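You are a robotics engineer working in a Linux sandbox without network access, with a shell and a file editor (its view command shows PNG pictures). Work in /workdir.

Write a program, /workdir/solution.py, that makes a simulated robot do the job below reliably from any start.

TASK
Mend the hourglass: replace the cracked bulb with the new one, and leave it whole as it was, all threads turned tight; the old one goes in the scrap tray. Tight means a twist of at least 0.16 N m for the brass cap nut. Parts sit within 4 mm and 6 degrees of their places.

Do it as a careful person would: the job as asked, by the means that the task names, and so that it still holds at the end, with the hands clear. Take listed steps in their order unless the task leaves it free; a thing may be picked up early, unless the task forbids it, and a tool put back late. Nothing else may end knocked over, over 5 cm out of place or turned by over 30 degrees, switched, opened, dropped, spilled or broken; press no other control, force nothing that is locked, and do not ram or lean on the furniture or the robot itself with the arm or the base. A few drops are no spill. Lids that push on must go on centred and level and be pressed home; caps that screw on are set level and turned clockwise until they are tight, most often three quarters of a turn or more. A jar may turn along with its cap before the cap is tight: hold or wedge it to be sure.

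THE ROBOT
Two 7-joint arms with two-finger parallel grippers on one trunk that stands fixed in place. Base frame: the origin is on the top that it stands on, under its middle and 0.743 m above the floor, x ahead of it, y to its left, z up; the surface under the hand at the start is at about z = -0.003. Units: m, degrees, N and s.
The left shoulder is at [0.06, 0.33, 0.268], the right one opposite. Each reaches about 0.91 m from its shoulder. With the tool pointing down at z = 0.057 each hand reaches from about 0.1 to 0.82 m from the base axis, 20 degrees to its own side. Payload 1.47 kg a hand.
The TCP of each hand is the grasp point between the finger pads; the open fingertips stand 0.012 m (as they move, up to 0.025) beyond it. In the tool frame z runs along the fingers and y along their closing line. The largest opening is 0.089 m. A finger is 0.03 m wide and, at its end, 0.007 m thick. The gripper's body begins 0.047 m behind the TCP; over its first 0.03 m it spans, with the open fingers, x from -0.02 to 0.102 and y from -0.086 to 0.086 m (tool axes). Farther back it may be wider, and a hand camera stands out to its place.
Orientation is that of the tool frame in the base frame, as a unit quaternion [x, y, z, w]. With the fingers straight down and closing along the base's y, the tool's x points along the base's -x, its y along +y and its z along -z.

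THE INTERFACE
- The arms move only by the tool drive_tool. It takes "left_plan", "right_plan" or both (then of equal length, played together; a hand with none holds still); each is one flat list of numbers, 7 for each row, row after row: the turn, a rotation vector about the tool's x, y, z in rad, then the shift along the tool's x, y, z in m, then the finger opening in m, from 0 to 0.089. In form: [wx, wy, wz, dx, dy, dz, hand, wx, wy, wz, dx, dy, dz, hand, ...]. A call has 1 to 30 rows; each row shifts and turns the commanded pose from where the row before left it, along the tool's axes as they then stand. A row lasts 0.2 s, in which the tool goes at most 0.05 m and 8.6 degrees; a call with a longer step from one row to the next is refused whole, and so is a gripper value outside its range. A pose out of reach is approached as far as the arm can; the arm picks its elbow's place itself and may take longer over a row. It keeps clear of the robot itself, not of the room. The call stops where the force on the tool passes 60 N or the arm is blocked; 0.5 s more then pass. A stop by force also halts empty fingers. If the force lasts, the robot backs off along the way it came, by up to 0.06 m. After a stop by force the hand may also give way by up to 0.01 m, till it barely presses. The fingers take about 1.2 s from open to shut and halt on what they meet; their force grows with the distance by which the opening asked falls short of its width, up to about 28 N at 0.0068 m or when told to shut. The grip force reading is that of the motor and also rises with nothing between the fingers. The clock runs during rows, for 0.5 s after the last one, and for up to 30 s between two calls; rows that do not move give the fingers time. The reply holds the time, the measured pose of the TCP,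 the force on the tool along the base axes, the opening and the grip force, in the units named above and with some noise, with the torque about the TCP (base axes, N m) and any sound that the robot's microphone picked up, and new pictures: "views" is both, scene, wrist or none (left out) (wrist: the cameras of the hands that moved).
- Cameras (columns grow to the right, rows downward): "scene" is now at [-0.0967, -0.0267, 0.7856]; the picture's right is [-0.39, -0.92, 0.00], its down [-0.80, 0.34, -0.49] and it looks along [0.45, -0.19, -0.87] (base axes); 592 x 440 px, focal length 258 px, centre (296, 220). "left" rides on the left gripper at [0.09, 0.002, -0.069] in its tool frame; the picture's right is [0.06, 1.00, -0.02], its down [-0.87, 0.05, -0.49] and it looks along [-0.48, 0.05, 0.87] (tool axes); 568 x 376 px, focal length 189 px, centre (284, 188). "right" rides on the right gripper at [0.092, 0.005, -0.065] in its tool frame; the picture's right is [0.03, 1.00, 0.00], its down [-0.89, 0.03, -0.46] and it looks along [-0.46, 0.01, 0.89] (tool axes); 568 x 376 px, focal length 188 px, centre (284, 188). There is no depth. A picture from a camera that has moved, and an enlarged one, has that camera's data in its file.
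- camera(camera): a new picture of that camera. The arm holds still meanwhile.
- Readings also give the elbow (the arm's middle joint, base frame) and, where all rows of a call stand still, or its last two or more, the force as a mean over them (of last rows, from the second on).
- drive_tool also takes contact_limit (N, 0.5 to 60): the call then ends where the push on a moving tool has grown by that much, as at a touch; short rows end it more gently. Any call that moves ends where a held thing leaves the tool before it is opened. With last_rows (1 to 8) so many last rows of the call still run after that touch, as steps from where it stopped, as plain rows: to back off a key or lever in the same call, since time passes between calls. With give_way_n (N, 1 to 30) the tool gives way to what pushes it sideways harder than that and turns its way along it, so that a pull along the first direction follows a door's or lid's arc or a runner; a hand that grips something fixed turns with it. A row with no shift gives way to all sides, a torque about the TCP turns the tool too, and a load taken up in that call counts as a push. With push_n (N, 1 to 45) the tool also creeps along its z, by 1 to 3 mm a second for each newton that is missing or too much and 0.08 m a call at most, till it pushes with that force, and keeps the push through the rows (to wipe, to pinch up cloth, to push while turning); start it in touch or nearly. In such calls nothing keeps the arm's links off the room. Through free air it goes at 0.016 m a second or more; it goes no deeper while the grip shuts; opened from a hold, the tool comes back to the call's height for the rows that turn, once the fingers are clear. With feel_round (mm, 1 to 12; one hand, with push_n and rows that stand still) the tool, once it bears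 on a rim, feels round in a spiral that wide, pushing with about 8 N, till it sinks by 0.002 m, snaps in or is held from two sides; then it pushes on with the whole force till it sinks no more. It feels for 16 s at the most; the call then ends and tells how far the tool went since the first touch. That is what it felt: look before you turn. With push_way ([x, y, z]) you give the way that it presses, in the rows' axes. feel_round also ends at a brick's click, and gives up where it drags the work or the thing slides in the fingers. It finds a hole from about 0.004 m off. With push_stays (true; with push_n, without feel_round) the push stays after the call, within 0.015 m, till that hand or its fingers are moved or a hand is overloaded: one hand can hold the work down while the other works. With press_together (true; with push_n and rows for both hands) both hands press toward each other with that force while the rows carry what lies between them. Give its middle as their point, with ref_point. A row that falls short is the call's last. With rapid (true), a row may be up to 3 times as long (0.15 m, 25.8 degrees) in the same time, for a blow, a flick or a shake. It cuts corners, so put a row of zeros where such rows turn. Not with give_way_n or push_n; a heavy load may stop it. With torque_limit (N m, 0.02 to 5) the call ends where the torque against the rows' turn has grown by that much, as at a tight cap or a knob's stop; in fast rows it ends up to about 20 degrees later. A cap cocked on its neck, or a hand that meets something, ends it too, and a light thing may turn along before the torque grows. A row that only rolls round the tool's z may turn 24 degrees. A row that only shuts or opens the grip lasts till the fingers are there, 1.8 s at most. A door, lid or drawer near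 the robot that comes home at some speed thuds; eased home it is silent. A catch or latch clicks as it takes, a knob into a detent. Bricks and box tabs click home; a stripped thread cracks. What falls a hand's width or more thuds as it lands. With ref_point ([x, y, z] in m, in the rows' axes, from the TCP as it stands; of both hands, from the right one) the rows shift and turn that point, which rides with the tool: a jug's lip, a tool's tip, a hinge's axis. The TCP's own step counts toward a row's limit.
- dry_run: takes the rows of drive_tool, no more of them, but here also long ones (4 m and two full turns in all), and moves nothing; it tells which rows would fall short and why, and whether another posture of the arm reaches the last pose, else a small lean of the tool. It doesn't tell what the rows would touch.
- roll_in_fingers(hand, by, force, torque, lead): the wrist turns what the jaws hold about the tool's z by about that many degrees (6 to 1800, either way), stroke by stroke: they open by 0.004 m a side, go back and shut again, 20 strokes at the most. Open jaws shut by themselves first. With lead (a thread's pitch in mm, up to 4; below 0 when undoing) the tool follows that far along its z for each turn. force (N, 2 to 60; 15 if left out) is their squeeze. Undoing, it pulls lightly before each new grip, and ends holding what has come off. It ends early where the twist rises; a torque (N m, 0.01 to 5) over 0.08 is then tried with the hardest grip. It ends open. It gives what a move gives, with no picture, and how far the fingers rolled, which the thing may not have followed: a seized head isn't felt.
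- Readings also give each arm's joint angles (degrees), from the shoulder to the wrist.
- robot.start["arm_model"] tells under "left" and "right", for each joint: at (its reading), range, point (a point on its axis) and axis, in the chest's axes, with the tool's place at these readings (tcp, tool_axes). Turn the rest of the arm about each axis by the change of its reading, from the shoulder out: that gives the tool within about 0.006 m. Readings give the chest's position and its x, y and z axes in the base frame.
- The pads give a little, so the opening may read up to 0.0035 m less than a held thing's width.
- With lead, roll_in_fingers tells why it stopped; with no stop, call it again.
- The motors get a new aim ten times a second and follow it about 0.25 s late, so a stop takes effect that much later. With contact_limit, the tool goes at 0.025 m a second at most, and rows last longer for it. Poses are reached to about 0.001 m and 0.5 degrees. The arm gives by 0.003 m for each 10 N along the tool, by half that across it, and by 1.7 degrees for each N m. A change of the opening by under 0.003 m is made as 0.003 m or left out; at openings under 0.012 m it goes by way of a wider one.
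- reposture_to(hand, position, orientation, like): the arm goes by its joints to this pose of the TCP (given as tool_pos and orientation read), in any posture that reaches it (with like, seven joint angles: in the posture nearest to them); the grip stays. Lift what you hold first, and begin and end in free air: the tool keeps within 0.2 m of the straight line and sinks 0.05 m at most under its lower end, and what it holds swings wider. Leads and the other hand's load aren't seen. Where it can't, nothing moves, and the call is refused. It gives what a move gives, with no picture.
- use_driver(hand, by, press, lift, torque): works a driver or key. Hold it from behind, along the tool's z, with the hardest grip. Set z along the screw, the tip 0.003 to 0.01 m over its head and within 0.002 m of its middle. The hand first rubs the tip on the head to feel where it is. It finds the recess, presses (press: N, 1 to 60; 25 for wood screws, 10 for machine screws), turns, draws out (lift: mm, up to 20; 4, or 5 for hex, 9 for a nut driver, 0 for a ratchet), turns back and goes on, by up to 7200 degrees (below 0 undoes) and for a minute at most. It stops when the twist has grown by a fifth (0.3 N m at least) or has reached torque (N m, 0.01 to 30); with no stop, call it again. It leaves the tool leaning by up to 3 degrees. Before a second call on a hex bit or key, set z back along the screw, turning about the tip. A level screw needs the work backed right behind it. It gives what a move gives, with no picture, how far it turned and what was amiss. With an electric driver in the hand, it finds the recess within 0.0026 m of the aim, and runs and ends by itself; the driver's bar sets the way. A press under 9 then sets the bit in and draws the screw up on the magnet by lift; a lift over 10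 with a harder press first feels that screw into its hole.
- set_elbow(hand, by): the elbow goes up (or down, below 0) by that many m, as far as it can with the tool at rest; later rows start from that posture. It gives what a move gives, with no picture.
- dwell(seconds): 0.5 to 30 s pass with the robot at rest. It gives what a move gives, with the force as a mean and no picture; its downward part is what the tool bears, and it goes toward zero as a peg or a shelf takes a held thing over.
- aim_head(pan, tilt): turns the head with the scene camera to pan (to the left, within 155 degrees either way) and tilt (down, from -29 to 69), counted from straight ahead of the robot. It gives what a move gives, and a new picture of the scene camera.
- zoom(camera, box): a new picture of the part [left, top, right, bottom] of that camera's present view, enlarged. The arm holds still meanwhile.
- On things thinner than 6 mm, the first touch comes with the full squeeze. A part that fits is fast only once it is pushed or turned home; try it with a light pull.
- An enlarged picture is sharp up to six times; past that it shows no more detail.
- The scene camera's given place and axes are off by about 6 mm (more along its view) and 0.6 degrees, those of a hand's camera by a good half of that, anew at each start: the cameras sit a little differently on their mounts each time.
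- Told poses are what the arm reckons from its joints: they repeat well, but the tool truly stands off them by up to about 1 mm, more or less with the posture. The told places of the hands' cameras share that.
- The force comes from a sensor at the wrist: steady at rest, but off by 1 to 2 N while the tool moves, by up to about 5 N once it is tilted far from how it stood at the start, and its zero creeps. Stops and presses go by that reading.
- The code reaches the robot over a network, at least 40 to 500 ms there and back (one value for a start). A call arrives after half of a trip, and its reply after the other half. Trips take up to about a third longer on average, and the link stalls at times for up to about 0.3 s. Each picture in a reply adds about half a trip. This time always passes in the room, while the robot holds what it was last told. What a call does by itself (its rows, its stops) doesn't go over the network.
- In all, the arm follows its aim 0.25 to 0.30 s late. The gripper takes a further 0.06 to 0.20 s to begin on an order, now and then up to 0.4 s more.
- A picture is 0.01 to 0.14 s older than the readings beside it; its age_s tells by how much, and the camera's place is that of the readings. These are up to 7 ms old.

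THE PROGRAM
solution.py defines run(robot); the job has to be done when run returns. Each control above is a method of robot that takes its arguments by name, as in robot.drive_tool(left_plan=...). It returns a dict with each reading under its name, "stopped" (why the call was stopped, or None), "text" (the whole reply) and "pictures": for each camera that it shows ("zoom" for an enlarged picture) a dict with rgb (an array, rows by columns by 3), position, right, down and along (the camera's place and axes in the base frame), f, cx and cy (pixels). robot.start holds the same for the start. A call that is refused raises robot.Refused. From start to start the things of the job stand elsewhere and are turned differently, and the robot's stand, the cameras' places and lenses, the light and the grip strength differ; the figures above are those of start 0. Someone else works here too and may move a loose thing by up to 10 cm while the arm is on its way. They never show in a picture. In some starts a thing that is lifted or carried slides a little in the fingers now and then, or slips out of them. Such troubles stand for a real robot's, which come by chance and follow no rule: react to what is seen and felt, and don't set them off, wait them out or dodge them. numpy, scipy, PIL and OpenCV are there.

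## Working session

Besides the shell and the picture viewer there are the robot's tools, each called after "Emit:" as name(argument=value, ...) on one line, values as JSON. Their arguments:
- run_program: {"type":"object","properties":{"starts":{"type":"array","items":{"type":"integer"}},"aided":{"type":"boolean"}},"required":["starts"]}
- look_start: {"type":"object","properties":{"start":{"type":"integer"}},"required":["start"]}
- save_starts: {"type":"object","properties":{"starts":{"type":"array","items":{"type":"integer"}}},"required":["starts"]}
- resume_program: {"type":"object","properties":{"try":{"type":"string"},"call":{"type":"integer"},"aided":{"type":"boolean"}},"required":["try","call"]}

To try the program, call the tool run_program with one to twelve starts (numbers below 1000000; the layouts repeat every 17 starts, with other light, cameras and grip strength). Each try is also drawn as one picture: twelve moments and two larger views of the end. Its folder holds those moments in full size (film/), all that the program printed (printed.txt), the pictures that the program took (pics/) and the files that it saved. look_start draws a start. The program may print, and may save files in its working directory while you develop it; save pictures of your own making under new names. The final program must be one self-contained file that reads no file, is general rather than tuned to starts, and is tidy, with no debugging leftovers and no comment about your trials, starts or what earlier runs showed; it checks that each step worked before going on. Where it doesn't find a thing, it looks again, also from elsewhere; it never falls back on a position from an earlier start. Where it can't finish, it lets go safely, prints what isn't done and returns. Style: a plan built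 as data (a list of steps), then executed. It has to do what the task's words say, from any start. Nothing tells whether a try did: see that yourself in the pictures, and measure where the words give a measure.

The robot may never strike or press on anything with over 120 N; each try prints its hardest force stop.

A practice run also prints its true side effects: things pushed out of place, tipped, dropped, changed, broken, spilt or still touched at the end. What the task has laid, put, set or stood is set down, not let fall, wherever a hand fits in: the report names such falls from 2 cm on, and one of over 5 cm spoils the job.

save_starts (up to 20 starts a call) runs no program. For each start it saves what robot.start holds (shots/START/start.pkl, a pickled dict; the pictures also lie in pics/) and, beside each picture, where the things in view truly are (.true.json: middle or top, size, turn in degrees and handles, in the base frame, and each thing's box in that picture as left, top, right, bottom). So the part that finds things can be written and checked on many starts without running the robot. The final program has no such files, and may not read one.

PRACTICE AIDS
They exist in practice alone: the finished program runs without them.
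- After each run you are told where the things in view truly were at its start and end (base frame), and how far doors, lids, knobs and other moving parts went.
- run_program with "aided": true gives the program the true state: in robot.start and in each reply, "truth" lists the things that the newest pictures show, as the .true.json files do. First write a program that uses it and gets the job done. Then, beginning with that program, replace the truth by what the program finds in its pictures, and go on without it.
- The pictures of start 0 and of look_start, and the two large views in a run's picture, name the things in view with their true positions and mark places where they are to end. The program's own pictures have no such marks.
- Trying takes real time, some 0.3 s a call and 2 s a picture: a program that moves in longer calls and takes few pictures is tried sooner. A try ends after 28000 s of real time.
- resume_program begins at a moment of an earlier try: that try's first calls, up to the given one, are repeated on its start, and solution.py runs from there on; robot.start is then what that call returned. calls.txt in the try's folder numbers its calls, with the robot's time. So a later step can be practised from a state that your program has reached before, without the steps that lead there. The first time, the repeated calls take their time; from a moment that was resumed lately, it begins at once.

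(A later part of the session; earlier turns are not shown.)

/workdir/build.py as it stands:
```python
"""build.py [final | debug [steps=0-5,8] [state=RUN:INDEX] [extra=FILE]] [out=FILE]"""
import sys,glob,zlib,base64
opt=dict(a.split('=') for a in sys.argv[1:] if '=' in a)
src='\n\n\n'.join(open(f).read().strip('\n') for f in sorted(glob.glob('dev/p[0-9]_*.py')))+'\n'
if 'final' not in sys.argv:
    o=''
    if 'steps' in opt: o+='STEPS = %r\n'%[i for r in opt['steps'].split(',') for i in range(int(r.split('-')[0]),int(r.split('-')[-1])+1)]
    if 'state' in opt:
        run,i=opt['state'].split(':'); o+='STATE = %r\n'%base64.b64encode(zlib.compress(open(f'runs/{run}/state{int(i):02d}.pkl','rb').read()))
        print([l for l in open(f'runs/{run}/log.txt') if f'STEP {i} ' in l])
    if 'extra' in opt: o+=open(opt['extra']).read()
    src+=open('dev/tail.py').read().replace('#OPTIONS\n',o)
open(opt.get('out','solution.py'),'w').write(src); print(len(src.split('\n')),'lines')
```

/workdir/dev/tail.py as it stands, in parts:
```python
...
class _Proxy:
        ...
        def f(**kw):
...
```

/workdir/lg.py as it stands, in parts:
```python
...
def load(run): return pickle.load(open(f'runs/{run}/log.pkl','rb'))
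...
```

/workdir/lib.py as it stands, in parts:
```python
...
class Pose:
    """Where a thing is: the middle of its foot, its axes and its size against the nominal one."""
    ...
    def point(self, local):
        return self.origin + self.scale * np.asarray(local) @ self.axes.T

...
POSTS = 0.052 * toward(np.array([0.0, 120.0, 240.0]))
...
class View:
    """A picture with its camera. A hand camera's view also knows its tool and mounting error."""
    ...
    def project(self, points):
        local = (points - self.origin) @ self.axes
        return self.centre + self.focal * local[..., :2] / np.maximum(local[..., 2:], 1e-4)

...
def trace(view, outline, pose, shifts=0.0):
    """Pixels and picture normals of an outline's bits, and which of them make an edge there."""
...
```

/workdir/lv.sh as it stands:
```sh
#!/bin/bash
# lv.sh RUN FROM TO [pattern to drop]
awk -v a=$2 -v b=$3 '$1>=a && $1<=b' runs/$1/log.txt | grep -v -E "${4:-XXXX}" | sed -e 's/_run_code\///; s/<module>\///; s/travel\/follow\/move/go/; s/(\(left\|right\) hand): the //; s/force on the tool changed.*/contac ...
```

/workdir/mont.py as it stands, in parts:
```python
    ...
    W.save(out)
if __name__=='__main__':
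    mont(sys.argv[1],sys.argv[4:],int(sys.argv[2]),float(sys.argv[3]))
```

```bash
cd /workdir && W=150 ./lv.sh 012_start1 58 116 | sed 's/ q \[[^]]*\]//; s/take_off_nut\///; s/ \. [lr] / /' | cut -d' ' -f2,4-; echo; W=150 ./lv.sh 012_start1 160 173 | sed 's/ q \[[^]]*\]//; s/take_off_nut\///; s/ \. [lr] / /' | cut -d' ' -f2,4-
```

```text
58 go 6 [ .3018 -.2237 .2057] tw-152 F [-.6,0.2,0.2] T .0 w .0315
59 reach_for/creep 7 [ .3024 -.2233 .1804] tw-152 F [-.2,-.4,0.2] T .01 w .0315
60 reach_for/settle/move 1 [ .3029 -.2233 .1818] tw-152 F [-.5,-.2,-.1] T .01 w .0315
61 reach_for/settle/move 1 [ .3017 -.2243 .1808] tw-151 F [.0,0.0,0.3] T .0 w .0315
62 stroke 15 [ .3022 -.2244 .1813] tw152 F [1.3,-1.3,-.7] T .02 w .0182
63 stroke 16 [ .3008 -.2228 .1832] tw-152 F [-.5,-.1,0.1] T .0 w .0315
64 stroke 15 [ .3035 -.2224 .1837] tw152 F [1.6,2.1,1.1] T .0 w .0182
65 stroke 16 [ .2995 -.2243 .1834] tw-152 F [-.8,-.1,0.4] T .0 w .0312
66 stroke 15 [ .3016 -.2235 .1846] tw152 F [3.0,-.5,0.2] T .01 w .0182
67 stroke 16 [ .3002 -.2239 .1829] tw-153 F [-.5,0.4,0.1] T .0 w .0312
68 stroke 15 [ .3022 -.2242 .184 ] tw153 F [3.0,-2.2,-.5] T .01 w .0182
69 is_threaded/creep 6 [ .3022 -.2242 .1839] tw153 F [2.1,-2.1,-.7] T .01 w .0182 STOP in row 4 con
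70 stroke 16 [ .2998 -.2232 .1842] tw-153 F [-.3,-.1,0.3] T .01 w .0315
71 stroke 15 [ .3033 -.2232 .1869] tw152 F [3.8,-.5,1.0] T .01 w .0186
72 is_threaded/creep 6 [ .3023 -.224 .1868] tw152 F [1.6,-2.4,-.6] T .01 w .0186 STOP in row 4 cont
73 stroke 16 [ .2991 -.2227 .1842] tw-153 F [-.2,0.1,0.2] T .0 w .0315
74 stroke 15 [ .3035 -.2231 .1886] tw152 F [4.4,1.1,2.3] T .03 w .0186
75 is_threaded/creep 6 [ .304 -.2232 .1884] tw152 F [2.0,-.4,-.4] T .01 w .0186 STOP in row 4 conta
76 stroke 16 [ .3014 -.2239 .1861] tw-152 F [-.6,-3.1,0.2] T .01 w .0319
77 stroke 15 [ .3054 -.2229 .1892] tw152 F [4.0,-1.5,2.4] T .06 w .0182
78 is_threaded/creep 6 [ .3059 -.223 .1889] tw151 F [1.4,-2.4,-.2] T .03 w .0179 STOP in row 6 cont
79 stroke 16 [ .3015 -.2239 .1856] tw-152 F [-.5,-2.3,-.6] T .0 w .0312
80 stroke 15 [ .3058 -.2223 .1884] tw152 F [4.3,0.6,2.7] T .02 w .0182
81 is_threaded/creep 6 [ .3072 -.2222 .1884] tw152 F [2.0,-2.0,-.7] T .01 w .0179 STOP in row 4 con
82 stroke 16 [ .2998 -.2244 .1861] tw-152 F [-.6,-2.9,0.0] T .0 w .0315
83 stroke 15 [ .3037 -.2199 .1902] tw151 F [3.0,8.5,8.2] T -.46 w .0182
84 is_threaded/creep 6 [ .3061 -.2181 .1889] tw150 F [3.2,2.7,-.6] T .0 w .0182 STOP in row 6 conta
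85 stroke 16 [ .2976 -.2265 .1874] tw-152 F [-1.9,-2.8,0.2] T -.01 w .0315
86 stroke 15 [ .3027 -.2247 .1899] tw152 F [4.3,-.2,2.9] T .02 w .0186
87 is_threaded/creep 6 [ .3025 -.2253 .1897] tw151 F [1.3,-2.8,-.4] T .02 w .0186 STOP in row 4 con
88 stroke 16 [ .3022 -.2236 .1853] tw-152 F [-.4,-2.9,0.1] T .01 w .0319
89 stroke 15 [ .3034 -.2246 .1885] tw152 F [2.1,-3.7,0.8] T .01 w .0182
90 is_threaded/creep 6 [ .3036 -.2234 .1892] tw151 F [1.6,-2.5,-.7] T -.01 w .0179 STOP in row 6 co
90 TROUBLE the first cap nut does not come off
91 recover/let_go 2 [ .3031 -.2233 .1891] tw152 F [2.0,-2.7,-1.1] T .02 w .0308
92 rise/follow/move 3 [ .3014 -.2232 .2707] tw152 F [-.5,-.2,0.2] T .0 w .0312
93 go 5 [ .2666 -.1898 .2485] tw96 F [-.5,0.5,-.1] T .0 w .0502
95 go 10 [ .2679 -.1894 .2498] tw-88 F [-.5,0.2,0.3] T -.01 w .0502
96 fit match stand .63 [ .2847 -.1984 -.0065] y-56.3 t0.0 s0.941 moved [18. -8.7 -.2] err [-.3 -.4 -1.5] yaw -.3 tilt 0
97 go 6 [ .3112 -.2388 .2061] tw-152 F [-.2,0.1,0.1] T .0 w .0312
98 reach_for/settle/move 1 [ .3122 -.2396 .2062] tw-152 F [-.3,0.2,0.2] T .0 w .0312
99 reach_for/settle/move 1 [ .3119 -.2386 .2061] tw-152 F [-.4,0.1,0.2] T .0 w .0312
100 reach_for/creep 6 [ .3119 -.2387 .1852] tw-152 F [-.2,0.2,0.4] T .0 w .0312
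101 reach_for/settle/move 1 [ .3116 -.2387 .1848] tw-152 F [-.3,0.4,0.3] T -.02 w .0312
102 reach_for/settle/move 1 [ .3125 -.2398 .1862] tw-152 F [.0,0.1,0.4] T -.01 w .0312
103 stroke 15 [ .3131 -.2397 .187 ] tw152 F [1.3,-2.8,-.2] T -.01 w .0182
104 is_threaded/creep 6 [ .3132 -.2399 .1868] tw152 F [.1,-.4,-.5] T .01 w .0182 STOP in row 3 cont
105 stroke 16 [ .3108 -.2385 .1853] tw-152 F [-.4,0.0,0.0] T .0 w .0308
106 stroke 15 [ .3124 -.238 .1862] tw152 F [2.1,1.1,-1.0] T -.01 w .0182
107 is_threaded/creep 6 [ .3115 -.239 .1861] tw153 F [.1,-2.2,-1.4] T .01 w .0182 STOP in row 4 con
108 stroke 16 [ .311 -.2386 .1853] tw-153 F [-.3,-.2,0.3] T .0 w .0315
109 stroke 15 [ .3124 -.238 .1866] tw152 F [2.1,-.9,-.1] T .0 w .0182
110 is_threaded/creep 6 [ .312 -.2384 .1865] tw152 F [1.1,-1.9,-.1] T .0 w .0182 STOP in row 5 cont
111 stroke 16 [ .3111 -.2395 .1855] tw-152 F [-.1,-.1,0.1] T .0 w .0315
112 stroke 15 [ .3131 -.2388 .1865] tw153 F [2.0,1.0,0.1] T .01 w .0182
113 is_threaded/creep 6 [ .3112 -.2393 .192 ] tw152 F [-.1,0.0,0.1] T .0 w .0182
114 go 18 [ .1258 -.1039 .0392] tw-0 F [.1,0.0,0.2] T .0 w .0182
115 lower/settle/move 1 [ .126 -.1046 .0407] tw-0 F [.1,-.3,0.1] T .01 w .0182
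116 lower/settle/move 1 [ .126 -.1045 .0406] tw-0 F [-.1,-.1,0.1] T .0 w .0182

160 reach_for/settle/move 1 [ .2408 -.1989 .2052] tw-152 F [-.2,0.0,0.1] T .0 w .0315
161 reach_for/settle/move 1 [ .2408 -.1988 .2052] tw-152 F [-.3,0.2,0.1] T .0 w .0315
162 reach_for/creep 7 [ .2405 -.199 .1811] tw-152 F [-.1,-.2,0.8] T .01 w .0315
163 reach_for/settle/move 1 [ .2407 -.1993 .1816] tw-152 F [-.1,-.2,0.5] T .0 w .0315
164 reach_for/settle/move 1 [ .2403 -.1986 .1812] tw-152 F [-.2,0.1,0.5] T .0 w .0315
165 stroke 15 [ .2397 -.1981 .1818] tw152 F [-1.9,0.4,-1.0] T -.01 w .0179
166 stroke 16 [ .2412 -.1996 .1826] tw-152 F [-.4,0.2,0.4] T .0 w .0312
167 stroke 15 [ .2391 -.2007 .1835] tw152 F [-4.1,-2.2,-.4] T .0 w .0179
168 stroke 16 [ .2433 -.1975 .1828] tw-152 F [-.1,-.3,0.4] T .0 w .0308
169 stroke 15 [ .2382 -.1992 .185 ] tw152 F [-4.9,-1.9,1.4] T -.01 w .0182
170 stroke 16 [ .2455 -.1979 .1825] tw-152 F [-.4,-.1,0.8] T .0 w .0315
171 stroke 15 [ .2389 -.2033 .1928] tw153 F [-8.4,-4.7,11.7] T .02 w .0182
172 is_threaded/creep 6 [ .2403 -.2013 .1934] tw152 F [-6.4,-3.6,6.3] T -.01 w .0182
173 go 17 [.2215 .0318 .2051] tw-1 F [-.6,1.5,-7.9] T .02 w .0186 {'stops so far': '1,the hardest at 73 N'} ST
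173 TROUBLE the left arm fell short (stopped in row 15 force on the tool passed its limit at 73 N (the readings are from after the stop); the c
```

```bash
cd /workdir
cat > fp.py <<'EOF'
"""fits.pkl helpers"""
import pickle,cv2,numpy as np
import lib
from lib import *
def fits(run):
    out=[]
    with open(f'runs/{run}/fits.pkl','rb') as f:
        while True:
            try: out.append(pickle.load(f))
            except EOFError: return out
def views(d):
    return [View({**v,'rgb':cv2.imdecode(np.frombuffer(v['jpg'],np.uint8),1)[...,::-1].copy()},None if v['p'] is None else Pose(v['p'],v['R']),v['w'],v['err']) for v in d['views']]
def drawn(v,outline=None,pose=None,text=''):
    im=v.rgb[...,::-1].copy()
    if outline is not None:
        px,_,sh=trace(v,outline,pose)
        for p in px[sh]:
            if np.abs(p).max()<5000: cv2.circle(im,tuple(np.round(p).astype(int).tolist()),1,(255,0,255),-1)
    cv2.putText(im,text,(4,16),0,.55,(0,0,0),3); cv2.putText(im,text,(4,16),0,.55,(255,255,255),1)
    return im
def sheet(ims,out,cols=4,w=400):
    ims=[cv2.resize(i,(w,int(w*376/568)),interpolation=cv2.INTER_AREA) for i in ims]
    ims+=[ims[0]*0]*(-len(ims)%cols)
    cv2.imwrite(out,np.vstack([np.hstack(ims[i:i+cols]) for i in range(0,len(ims),cols)]))
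if __name__=='__main__':
    import sys
    run,a,b=sys.argv[1],int(sys.argv[2]),int(sys.argv[3]); raw='raw' in sys.argv; ims=[]
    for d in fits(run):
        if a<=d['n']<=b: ims+=[drawn(v,None if raw else d['outline'],Pose(*d['pose']),f"{d['n']} {d['tag']}") for v in views(d)]
    o=dict(x.split('=') for x in sys.argv if '=' in x)
    sheet(ims,'v/f.png',int(o.get('cols',4)),int(o.get('w',400))); print(len(ims))
EOF
python build.py final out=lib.py; python fp.py 012_start8 339 365; ./lv.sh 012_start8 339 430 ' \. [lr] '
```

```text
1483 lines
8
 339 655.6 SOUND ['heard: thud']
 339 655.6 TROUBLE the second cap nut slipped out of the fingers
 345 662.6 fit match stand .55 [ .2057 -.0445 -.0073] y-40.4 t0.0 s0.962 moved [-.1 .2 -.1] err [ .7 -.5 2.7] yaw -.4 tilt 0
 349 668.0 fit match second cap nut .13 [ .2792 -.1209 .1961] y-104.6 t0.3 s0.962 moved [ 7.2 12.9 -.6] err [ 35.2 -43.9 39.1] yaw 4.4 tilt 0
 353 672.0 spot second cap nut .57 [ .397 -.1558 -.0071] s0.96 err [-2. 1.2 4.9] yaw 37.4 tilt 90
 357 676.5 fit match second cap nut .47 [ .4008 -.1556 -.0066] y-104.6 t0.0 s0.962 moved [3.8 .2 .5] err [1.8 1.4 5.4] yaw 37.4 tilt 90
 412 782.3 TROUBLE the second cap nut does not take the thread
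 425 804.1 fit match stand .56 [ .2059 -.0448 -.0071] y-40.4 t0.0 s0.962 moved [ .1 -.3 . ] err [ .9 -.8 2.9] yaw -.4 tilt 0
 429 810.9 fit match second cap nut .37 [ .2303 -.21 -.0066] y5.7 t0.0 s0.962 moved [ .5 -.6 .6] err [-1.7 2. 5.4] yaw 29.7 tilt 90
```

View /workdir/v/f.png

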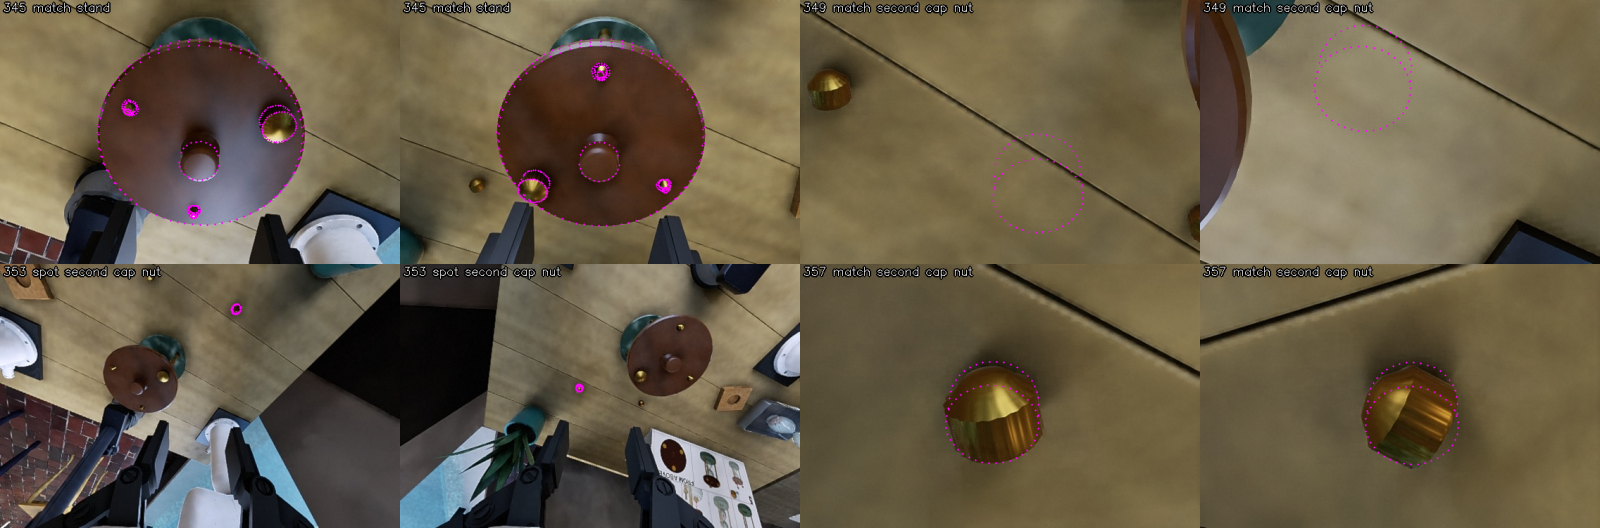

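```bash
cd /workdir && cat runs/012_start7/printed.txt | cut -c1-100; n=$(grep -m1 'STEP 12' runs/012_start7/log.txt | awk '{print $1}'); W=170 ./lv.sh 012_start7 $n $((n+30)) | sed 's/put_in\///; s/ \. [lr] / /; s/ w .0[0-9]*//' | cut -d' ' -f2,4-; ./lv.sh 012_start7 $((n+31)) $((n+190)) ' \. [lr] ' | cut -c1-150
```

```text
T267 the left arm fell short (out of reach)
T318 the top plate does not go into its place
T379 the top plate does not go into its place
T448 the first cap nut does not sit in its place
The hourglass is mended.
258 fit match cork collar .82 [.2875 .0409 .1444] y22.2 t0.0 s1.018 moved [ 1.3 -.9 -.3] err [-.5 -.1 .4] yaw 1.2 tilt 0
258 STEP 12 put on the top plate real 802
259 go 3 [.2857 .0417 .25 ] tw-88 F [.1,0.4,-.1] T -.01 q [58,-21,-5,134,-2,67,-86]
261 go 10 [.286 .0415 .2505] tw88 F [.2,0.5,0.0] T .0 q [31,-22,19,134,8,68,81]
262 fit match stand .51 [ .2861 .0416 -.0057] y22.2 t0.0 s1.018 moved [-.1 -.2 -.3] err [ .1 -.4 1.3] yaw .2 tilt 0
263 go 11 [ .1242 -.1194 .1016] tw88 F [.1,0.5,-.1] T .0 q [44,10,38,130,-9,43,94]
265 go 15 [ .1255 -.1195 .1018] tw-96 F [.4,0.6,-.1] T .0 q [20,17,63,130,-22,44,-80]
266 fit match top plate .65 [ .1249 -.1198 -.0069] y-7.2 t0.0 s1.018 moved [-.2 .3 -1.4] err [-.1 .2 .1] yaw -.2 tilt 0
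267 go 16 [ .1253 -.1206 .2939] tw-51 F [.1,0.6,0.0] T -.01 q [-1,-20,73,110,19,77,-66]
267 TROUBLE the left arm fell short (out of reach)
268 go 9 [.2859 .0414 .2501] tw-88 F [.3,0.4,0.2] T -.02 q [4,-28,41,133,19,70,-105]
270 go 10 [.2863 .0405 .2497] tw88 F [.1,0.3,-.2] T .0 q [-31,-58,59,130,46,89,47]
271 fit match stand .48 [ .2863 .0417 -.0059] y22.2 t0.0 s1.018 moved [ .2 .1 -.5] err [ .3 -.3 1.1] yaw .2 tilt 0
272 go 11 [ .1237 -.1186 .1041] tw88 F [.3,0.4,-.2] T .0 q [-21,-44,96,126,53,62,51]
274 go 15 [ .1248 -.12 .102 ] tw-96 F [.4,0.4,-.2] T .0 q [-49,-12,130,130,14,43,-106]
275 fit match top plate .59 [ .1253 -.1201 -.0068] y-7.1 t0.0 s1.018 moved [ .4 -.3 -1.4] err [ .3 -.1 .2] yaw -.1 tilt 0
276 go 16 [ .1261 -.1201 .0594] tw0 F [.4,0.6,0.2] T .01 q [-57,-18,139,131,19,37,-14]
277 reach_for/settle/move 1 [ .1248 -.1197 .0591] tw0 F [.4,0.4,-.1] T .0 q [-57,-18,139,131,19,37,-13]
278 reach_for/settle/move 1 [ .1257 -.1204 .0592] tw-0 F [.2,0.7,-.3] T .0 q [-57,-17,139,131,20,37,-14]
279 pick/reach_for/creep 7 [ .1255 -.1205 .0349] tw0 F [.4,0.3,-.3] T .0 q [-59,-21,142,131,24,34,-18]
280 reach_for/settle/move 1 [ .1256 -.1205 .035 ] tw-0 F [.4,0.4,-.4] T .01 q [-59,-22,142,131,24,34,-18]
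281 reach_for/settle/move 1 [ .125 -.1196 .034 ] tw0 F [.3,0.5,-.5] T -.01 q [-59,-22,141,131,24,34,-17]
282 pick/close_on 2 [ .1248 -.1207 .0339] tw0 F [.4,0.5,0.0] T .02 q [-59,-22,142,131,24,34,-17]
283 pick/creep 8 [ .1248 -.1195 .0549] tw0 F [.5,0.5,-1.6] T -.02 q [-56,-19,138,131,20,37,-14]
284 go 13 [.2865 .0414 .2194] tw-0 F [.3,0.7,-1.5] T -.01 q [-74,30,132,137,-24,66,20]
285 lower/settle/move 1 [.286 .0405 .2204] tw-0 F [.1,0.6,-1.4] T .0 q [-74,30,132,137,-24,66,20]
286 lower/settle/move 1 [.2864 .0415 .2208] tw-0 F [.3,0.5,-1.7] T .0 q [-74,30,132,137,-24,66,20]
287 lower/creep 23 [.2864 .0411 .216 ] tw-0 F [.5,0.3,-.5] T -.06 q [-73,30,132,137,-24,66,20] STOP in row 6 contact
288 lower/creep 19 [.2865 .0411 .2161] tw-0 F [.4,0.4,-1.4] T -.01 q [-73,30,131,137,-24,66,20] STOP in row 3 contact
 318 624.0 TROUBLE the top plate does not go into its place
 331 645.9 fit match stand .48 [ .2858 .0419 -.0061] y22.2 t0.0 s1.018 moved [-.5 .2 -.7] err [-.2 -.1 .9] yaw .2 tilt 0
 335 654.2 fit match top plate .58 [ .1238 -.118 -.0066] y-2.1 t0.0 s1.018 moved [-1.1 1.7 -1.2] err [-.2 -. .4] yaw -.1 tilt 0
 379 717.1 TROUBLE the top plate does not go into its place
 392 739.2 fit match stand .49 [ .2859 .0417 -.0058] y22.5 t0.0 s1.018 moved [ .1 -.1 -.4] err [-.1 -.3 1.2] yaw .5 tilt 0
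 396 747.5 fit match top plate .61 [ .1242 -.1191 -.0066] y-1.8 t0.0 s1.018 moved [-.7 .7 -1.2] err [ .2 -.1 .4] yaw .2 tilt 0
 415 778.4 fit match top plate .60 [.2858 .0416 .1561] y22.9 t0.0 s1.018 moved [-.1 -.2 -.3] err [-.2 .6 .1] yaw -.1 tilt 0
 415 778.4 STEP 13 screw on the first cap nut real 1081
 419 782.9 fit match stand .55 [ .2858 .0415 -.0056] y22.8 t0.0 s1.018 moved [-.1 -.2 -.2] err [-.2 -.5 1.4] yaw .8 tilt 0
 423 789.6 fit match first cap nut .50 [ .3814 -.1028 -.0059] y-172.8 t0.0 s1.018 moved [ 1.6 2.5 -.5] err [.4 .2 1.1] yaw 22.2 tilt 0
 448 839.4 fit match first cap nut .65 [.3341 .0637 .1719] y22.8 t0.0 s1.018 moved [-.5 1.7 3.2] err [-.9 -.3 .9] yaw 56.8 tilt 0
 448 839.4 TROUBLE the first cap nut does not sit in its place
```

```bash
cd /workdir && for r in "336 352" "397 411"; do W=170 ./lv.sh 012_start7 $r 'settle' | sed 's/put_in\///; s/ \. [lr] / /; s/ q \[[^]]*\]//' | cut -d' ' -f2,4-; done; grep -h -E "pick/close_on" runs/012_start*/log.txt | sed 's/.* w /w /' | cut -c1-9 | tr '\n' ' '; python - <<'EOF'
from fp import *
ims=[]
for d in fits('012_start7'):
    if d['n'] in (335,):
        for v in views(d):
            p=Pose(*d['pose']); c=v.project(p.point([0,0,.03])).astype(int); im=v.rgb[...,::-1]
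            ims.append(cv2.resize(im[c[1]-53:c[1]+53,c[0]-80:c[0]+80],(568,376),interpolation=cv2.INTER_CUBIC))
            c=v.project(p.point(POSTS[0]+[0,0,.012])).astype(int)
            ims.append(cv2.resize(im[max(c[1]-26,0):c[1]+27,c[0]-40:c[0]+40],(568,376),interpolation=cv2.INTER_CUBIC))
sheet(ims,'v/f.png')
EOF
```

```text
336 go 16 [ .1235 -.1176 .058 ] tw-0 F [.3,0.7,-.4] T -.01 w .0371
339 pick/reach_for/creep 6 [ .1236 -.1178 .0346] tw-0 F [.5,0.6,-.1] T -.01 w .0371
342 pick/close_on 2 [ .1237 -.1186 .0346] tw0 F [.8,0.7,0.2] T -.03 w .0241
343 pick/creep 7 [ .1245 -.1182 .0551] tw0 F [.2,0.7,-1.5] T -.01 w .0241
344 go 13 [.2854 .0403 .2218] tw-5 F [.3,0.7,-1.7] T .0 w .0241
347 lower/creep 22 [.2868 .0408 .2168] tw-6 F [.6,0.7,-1.2] T -.01 w .0241 STOP in row 5 contact
348 lower/creep 19 [.2865 .0405 .2018] tw-6 F [.4,0.6,-1.4] T -.02 w .0241 STOP in row 12 contact
349 lower/creep 9 [.2867 .0404 .2016] tw-6 F [.8,0.7,0.0] T -.01 w .0241 STOP in row 3 contact
350 go 3 [.2869 .0414 .2212] tw-5 F [.0,0.6,-1.4] T .0 w .0244
397 go 16 [ .1248 -.1196 .0594] tw-0 F [.6,0.3,-.2] T .0 w .0371
400 pick/reach_for/creep 7 [ .1243 -.1187 .0344] tw0 F [.5,0.0,0.0] T -.01 w .0371
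403 pick/close_on 2 [ .1243 -.1197 .0341] tw-0 F [.4,0.9,0.4] T -.06 w .0241
404 pick/creep 7 [ .1245 -.1195 .0561] tw-0 F [.3,0.3,-1.5] T .0 w .0241
405 go 13 [.2852 .0421 .2204] tw-6 F [.1,0.4,-1.1] T -.01 w .0241
408 lower/creep 22 [.2862 .0412 .1973] tw-6 F [1.0,0.1,0.1] T .0 w .0241 STOP in row 18 contact
409 lower/creep 7 [.2863 .0412 .1972] tw-6 F [.7,0.2,0.7] T -.01 w .0241 STOP in row 3 contact
410 let_go 2 [.2862 .0412 .1972] tw-6 F [.6,0.3,0.4] T -.02 w .0371
411 rise/follow/move 1 [.2858 .0419 .2308] tw-6 F [.4,0.3,-.1] T .0 w .0371
w 0.0243  w 0.0369  w 0.0519  w 0.0531  w 0.0369  w 0.0243  w 0.0201  w 0.0204  w 0.0204  w 0.0244  w 0.0368  w 0.0519  w 0.0519  w 0.0368  w 0.0244  w 0.0241  w 0.0241  w 0.0203  w 0.0203  w 0.0203  w 0.0232  w 0.0347  w 0.0493  w 0.0496  w 0.0347  w 0.0232  w 0.0192  w 0.0192  w 0.0208  w 0.0205  w 0.0224  w 0.034 q w 0.0484  w 0.0476  w 0.0332  w 0.0224  w 0.0188  w 0.0188  w 0.0188  w 0.0188  
```

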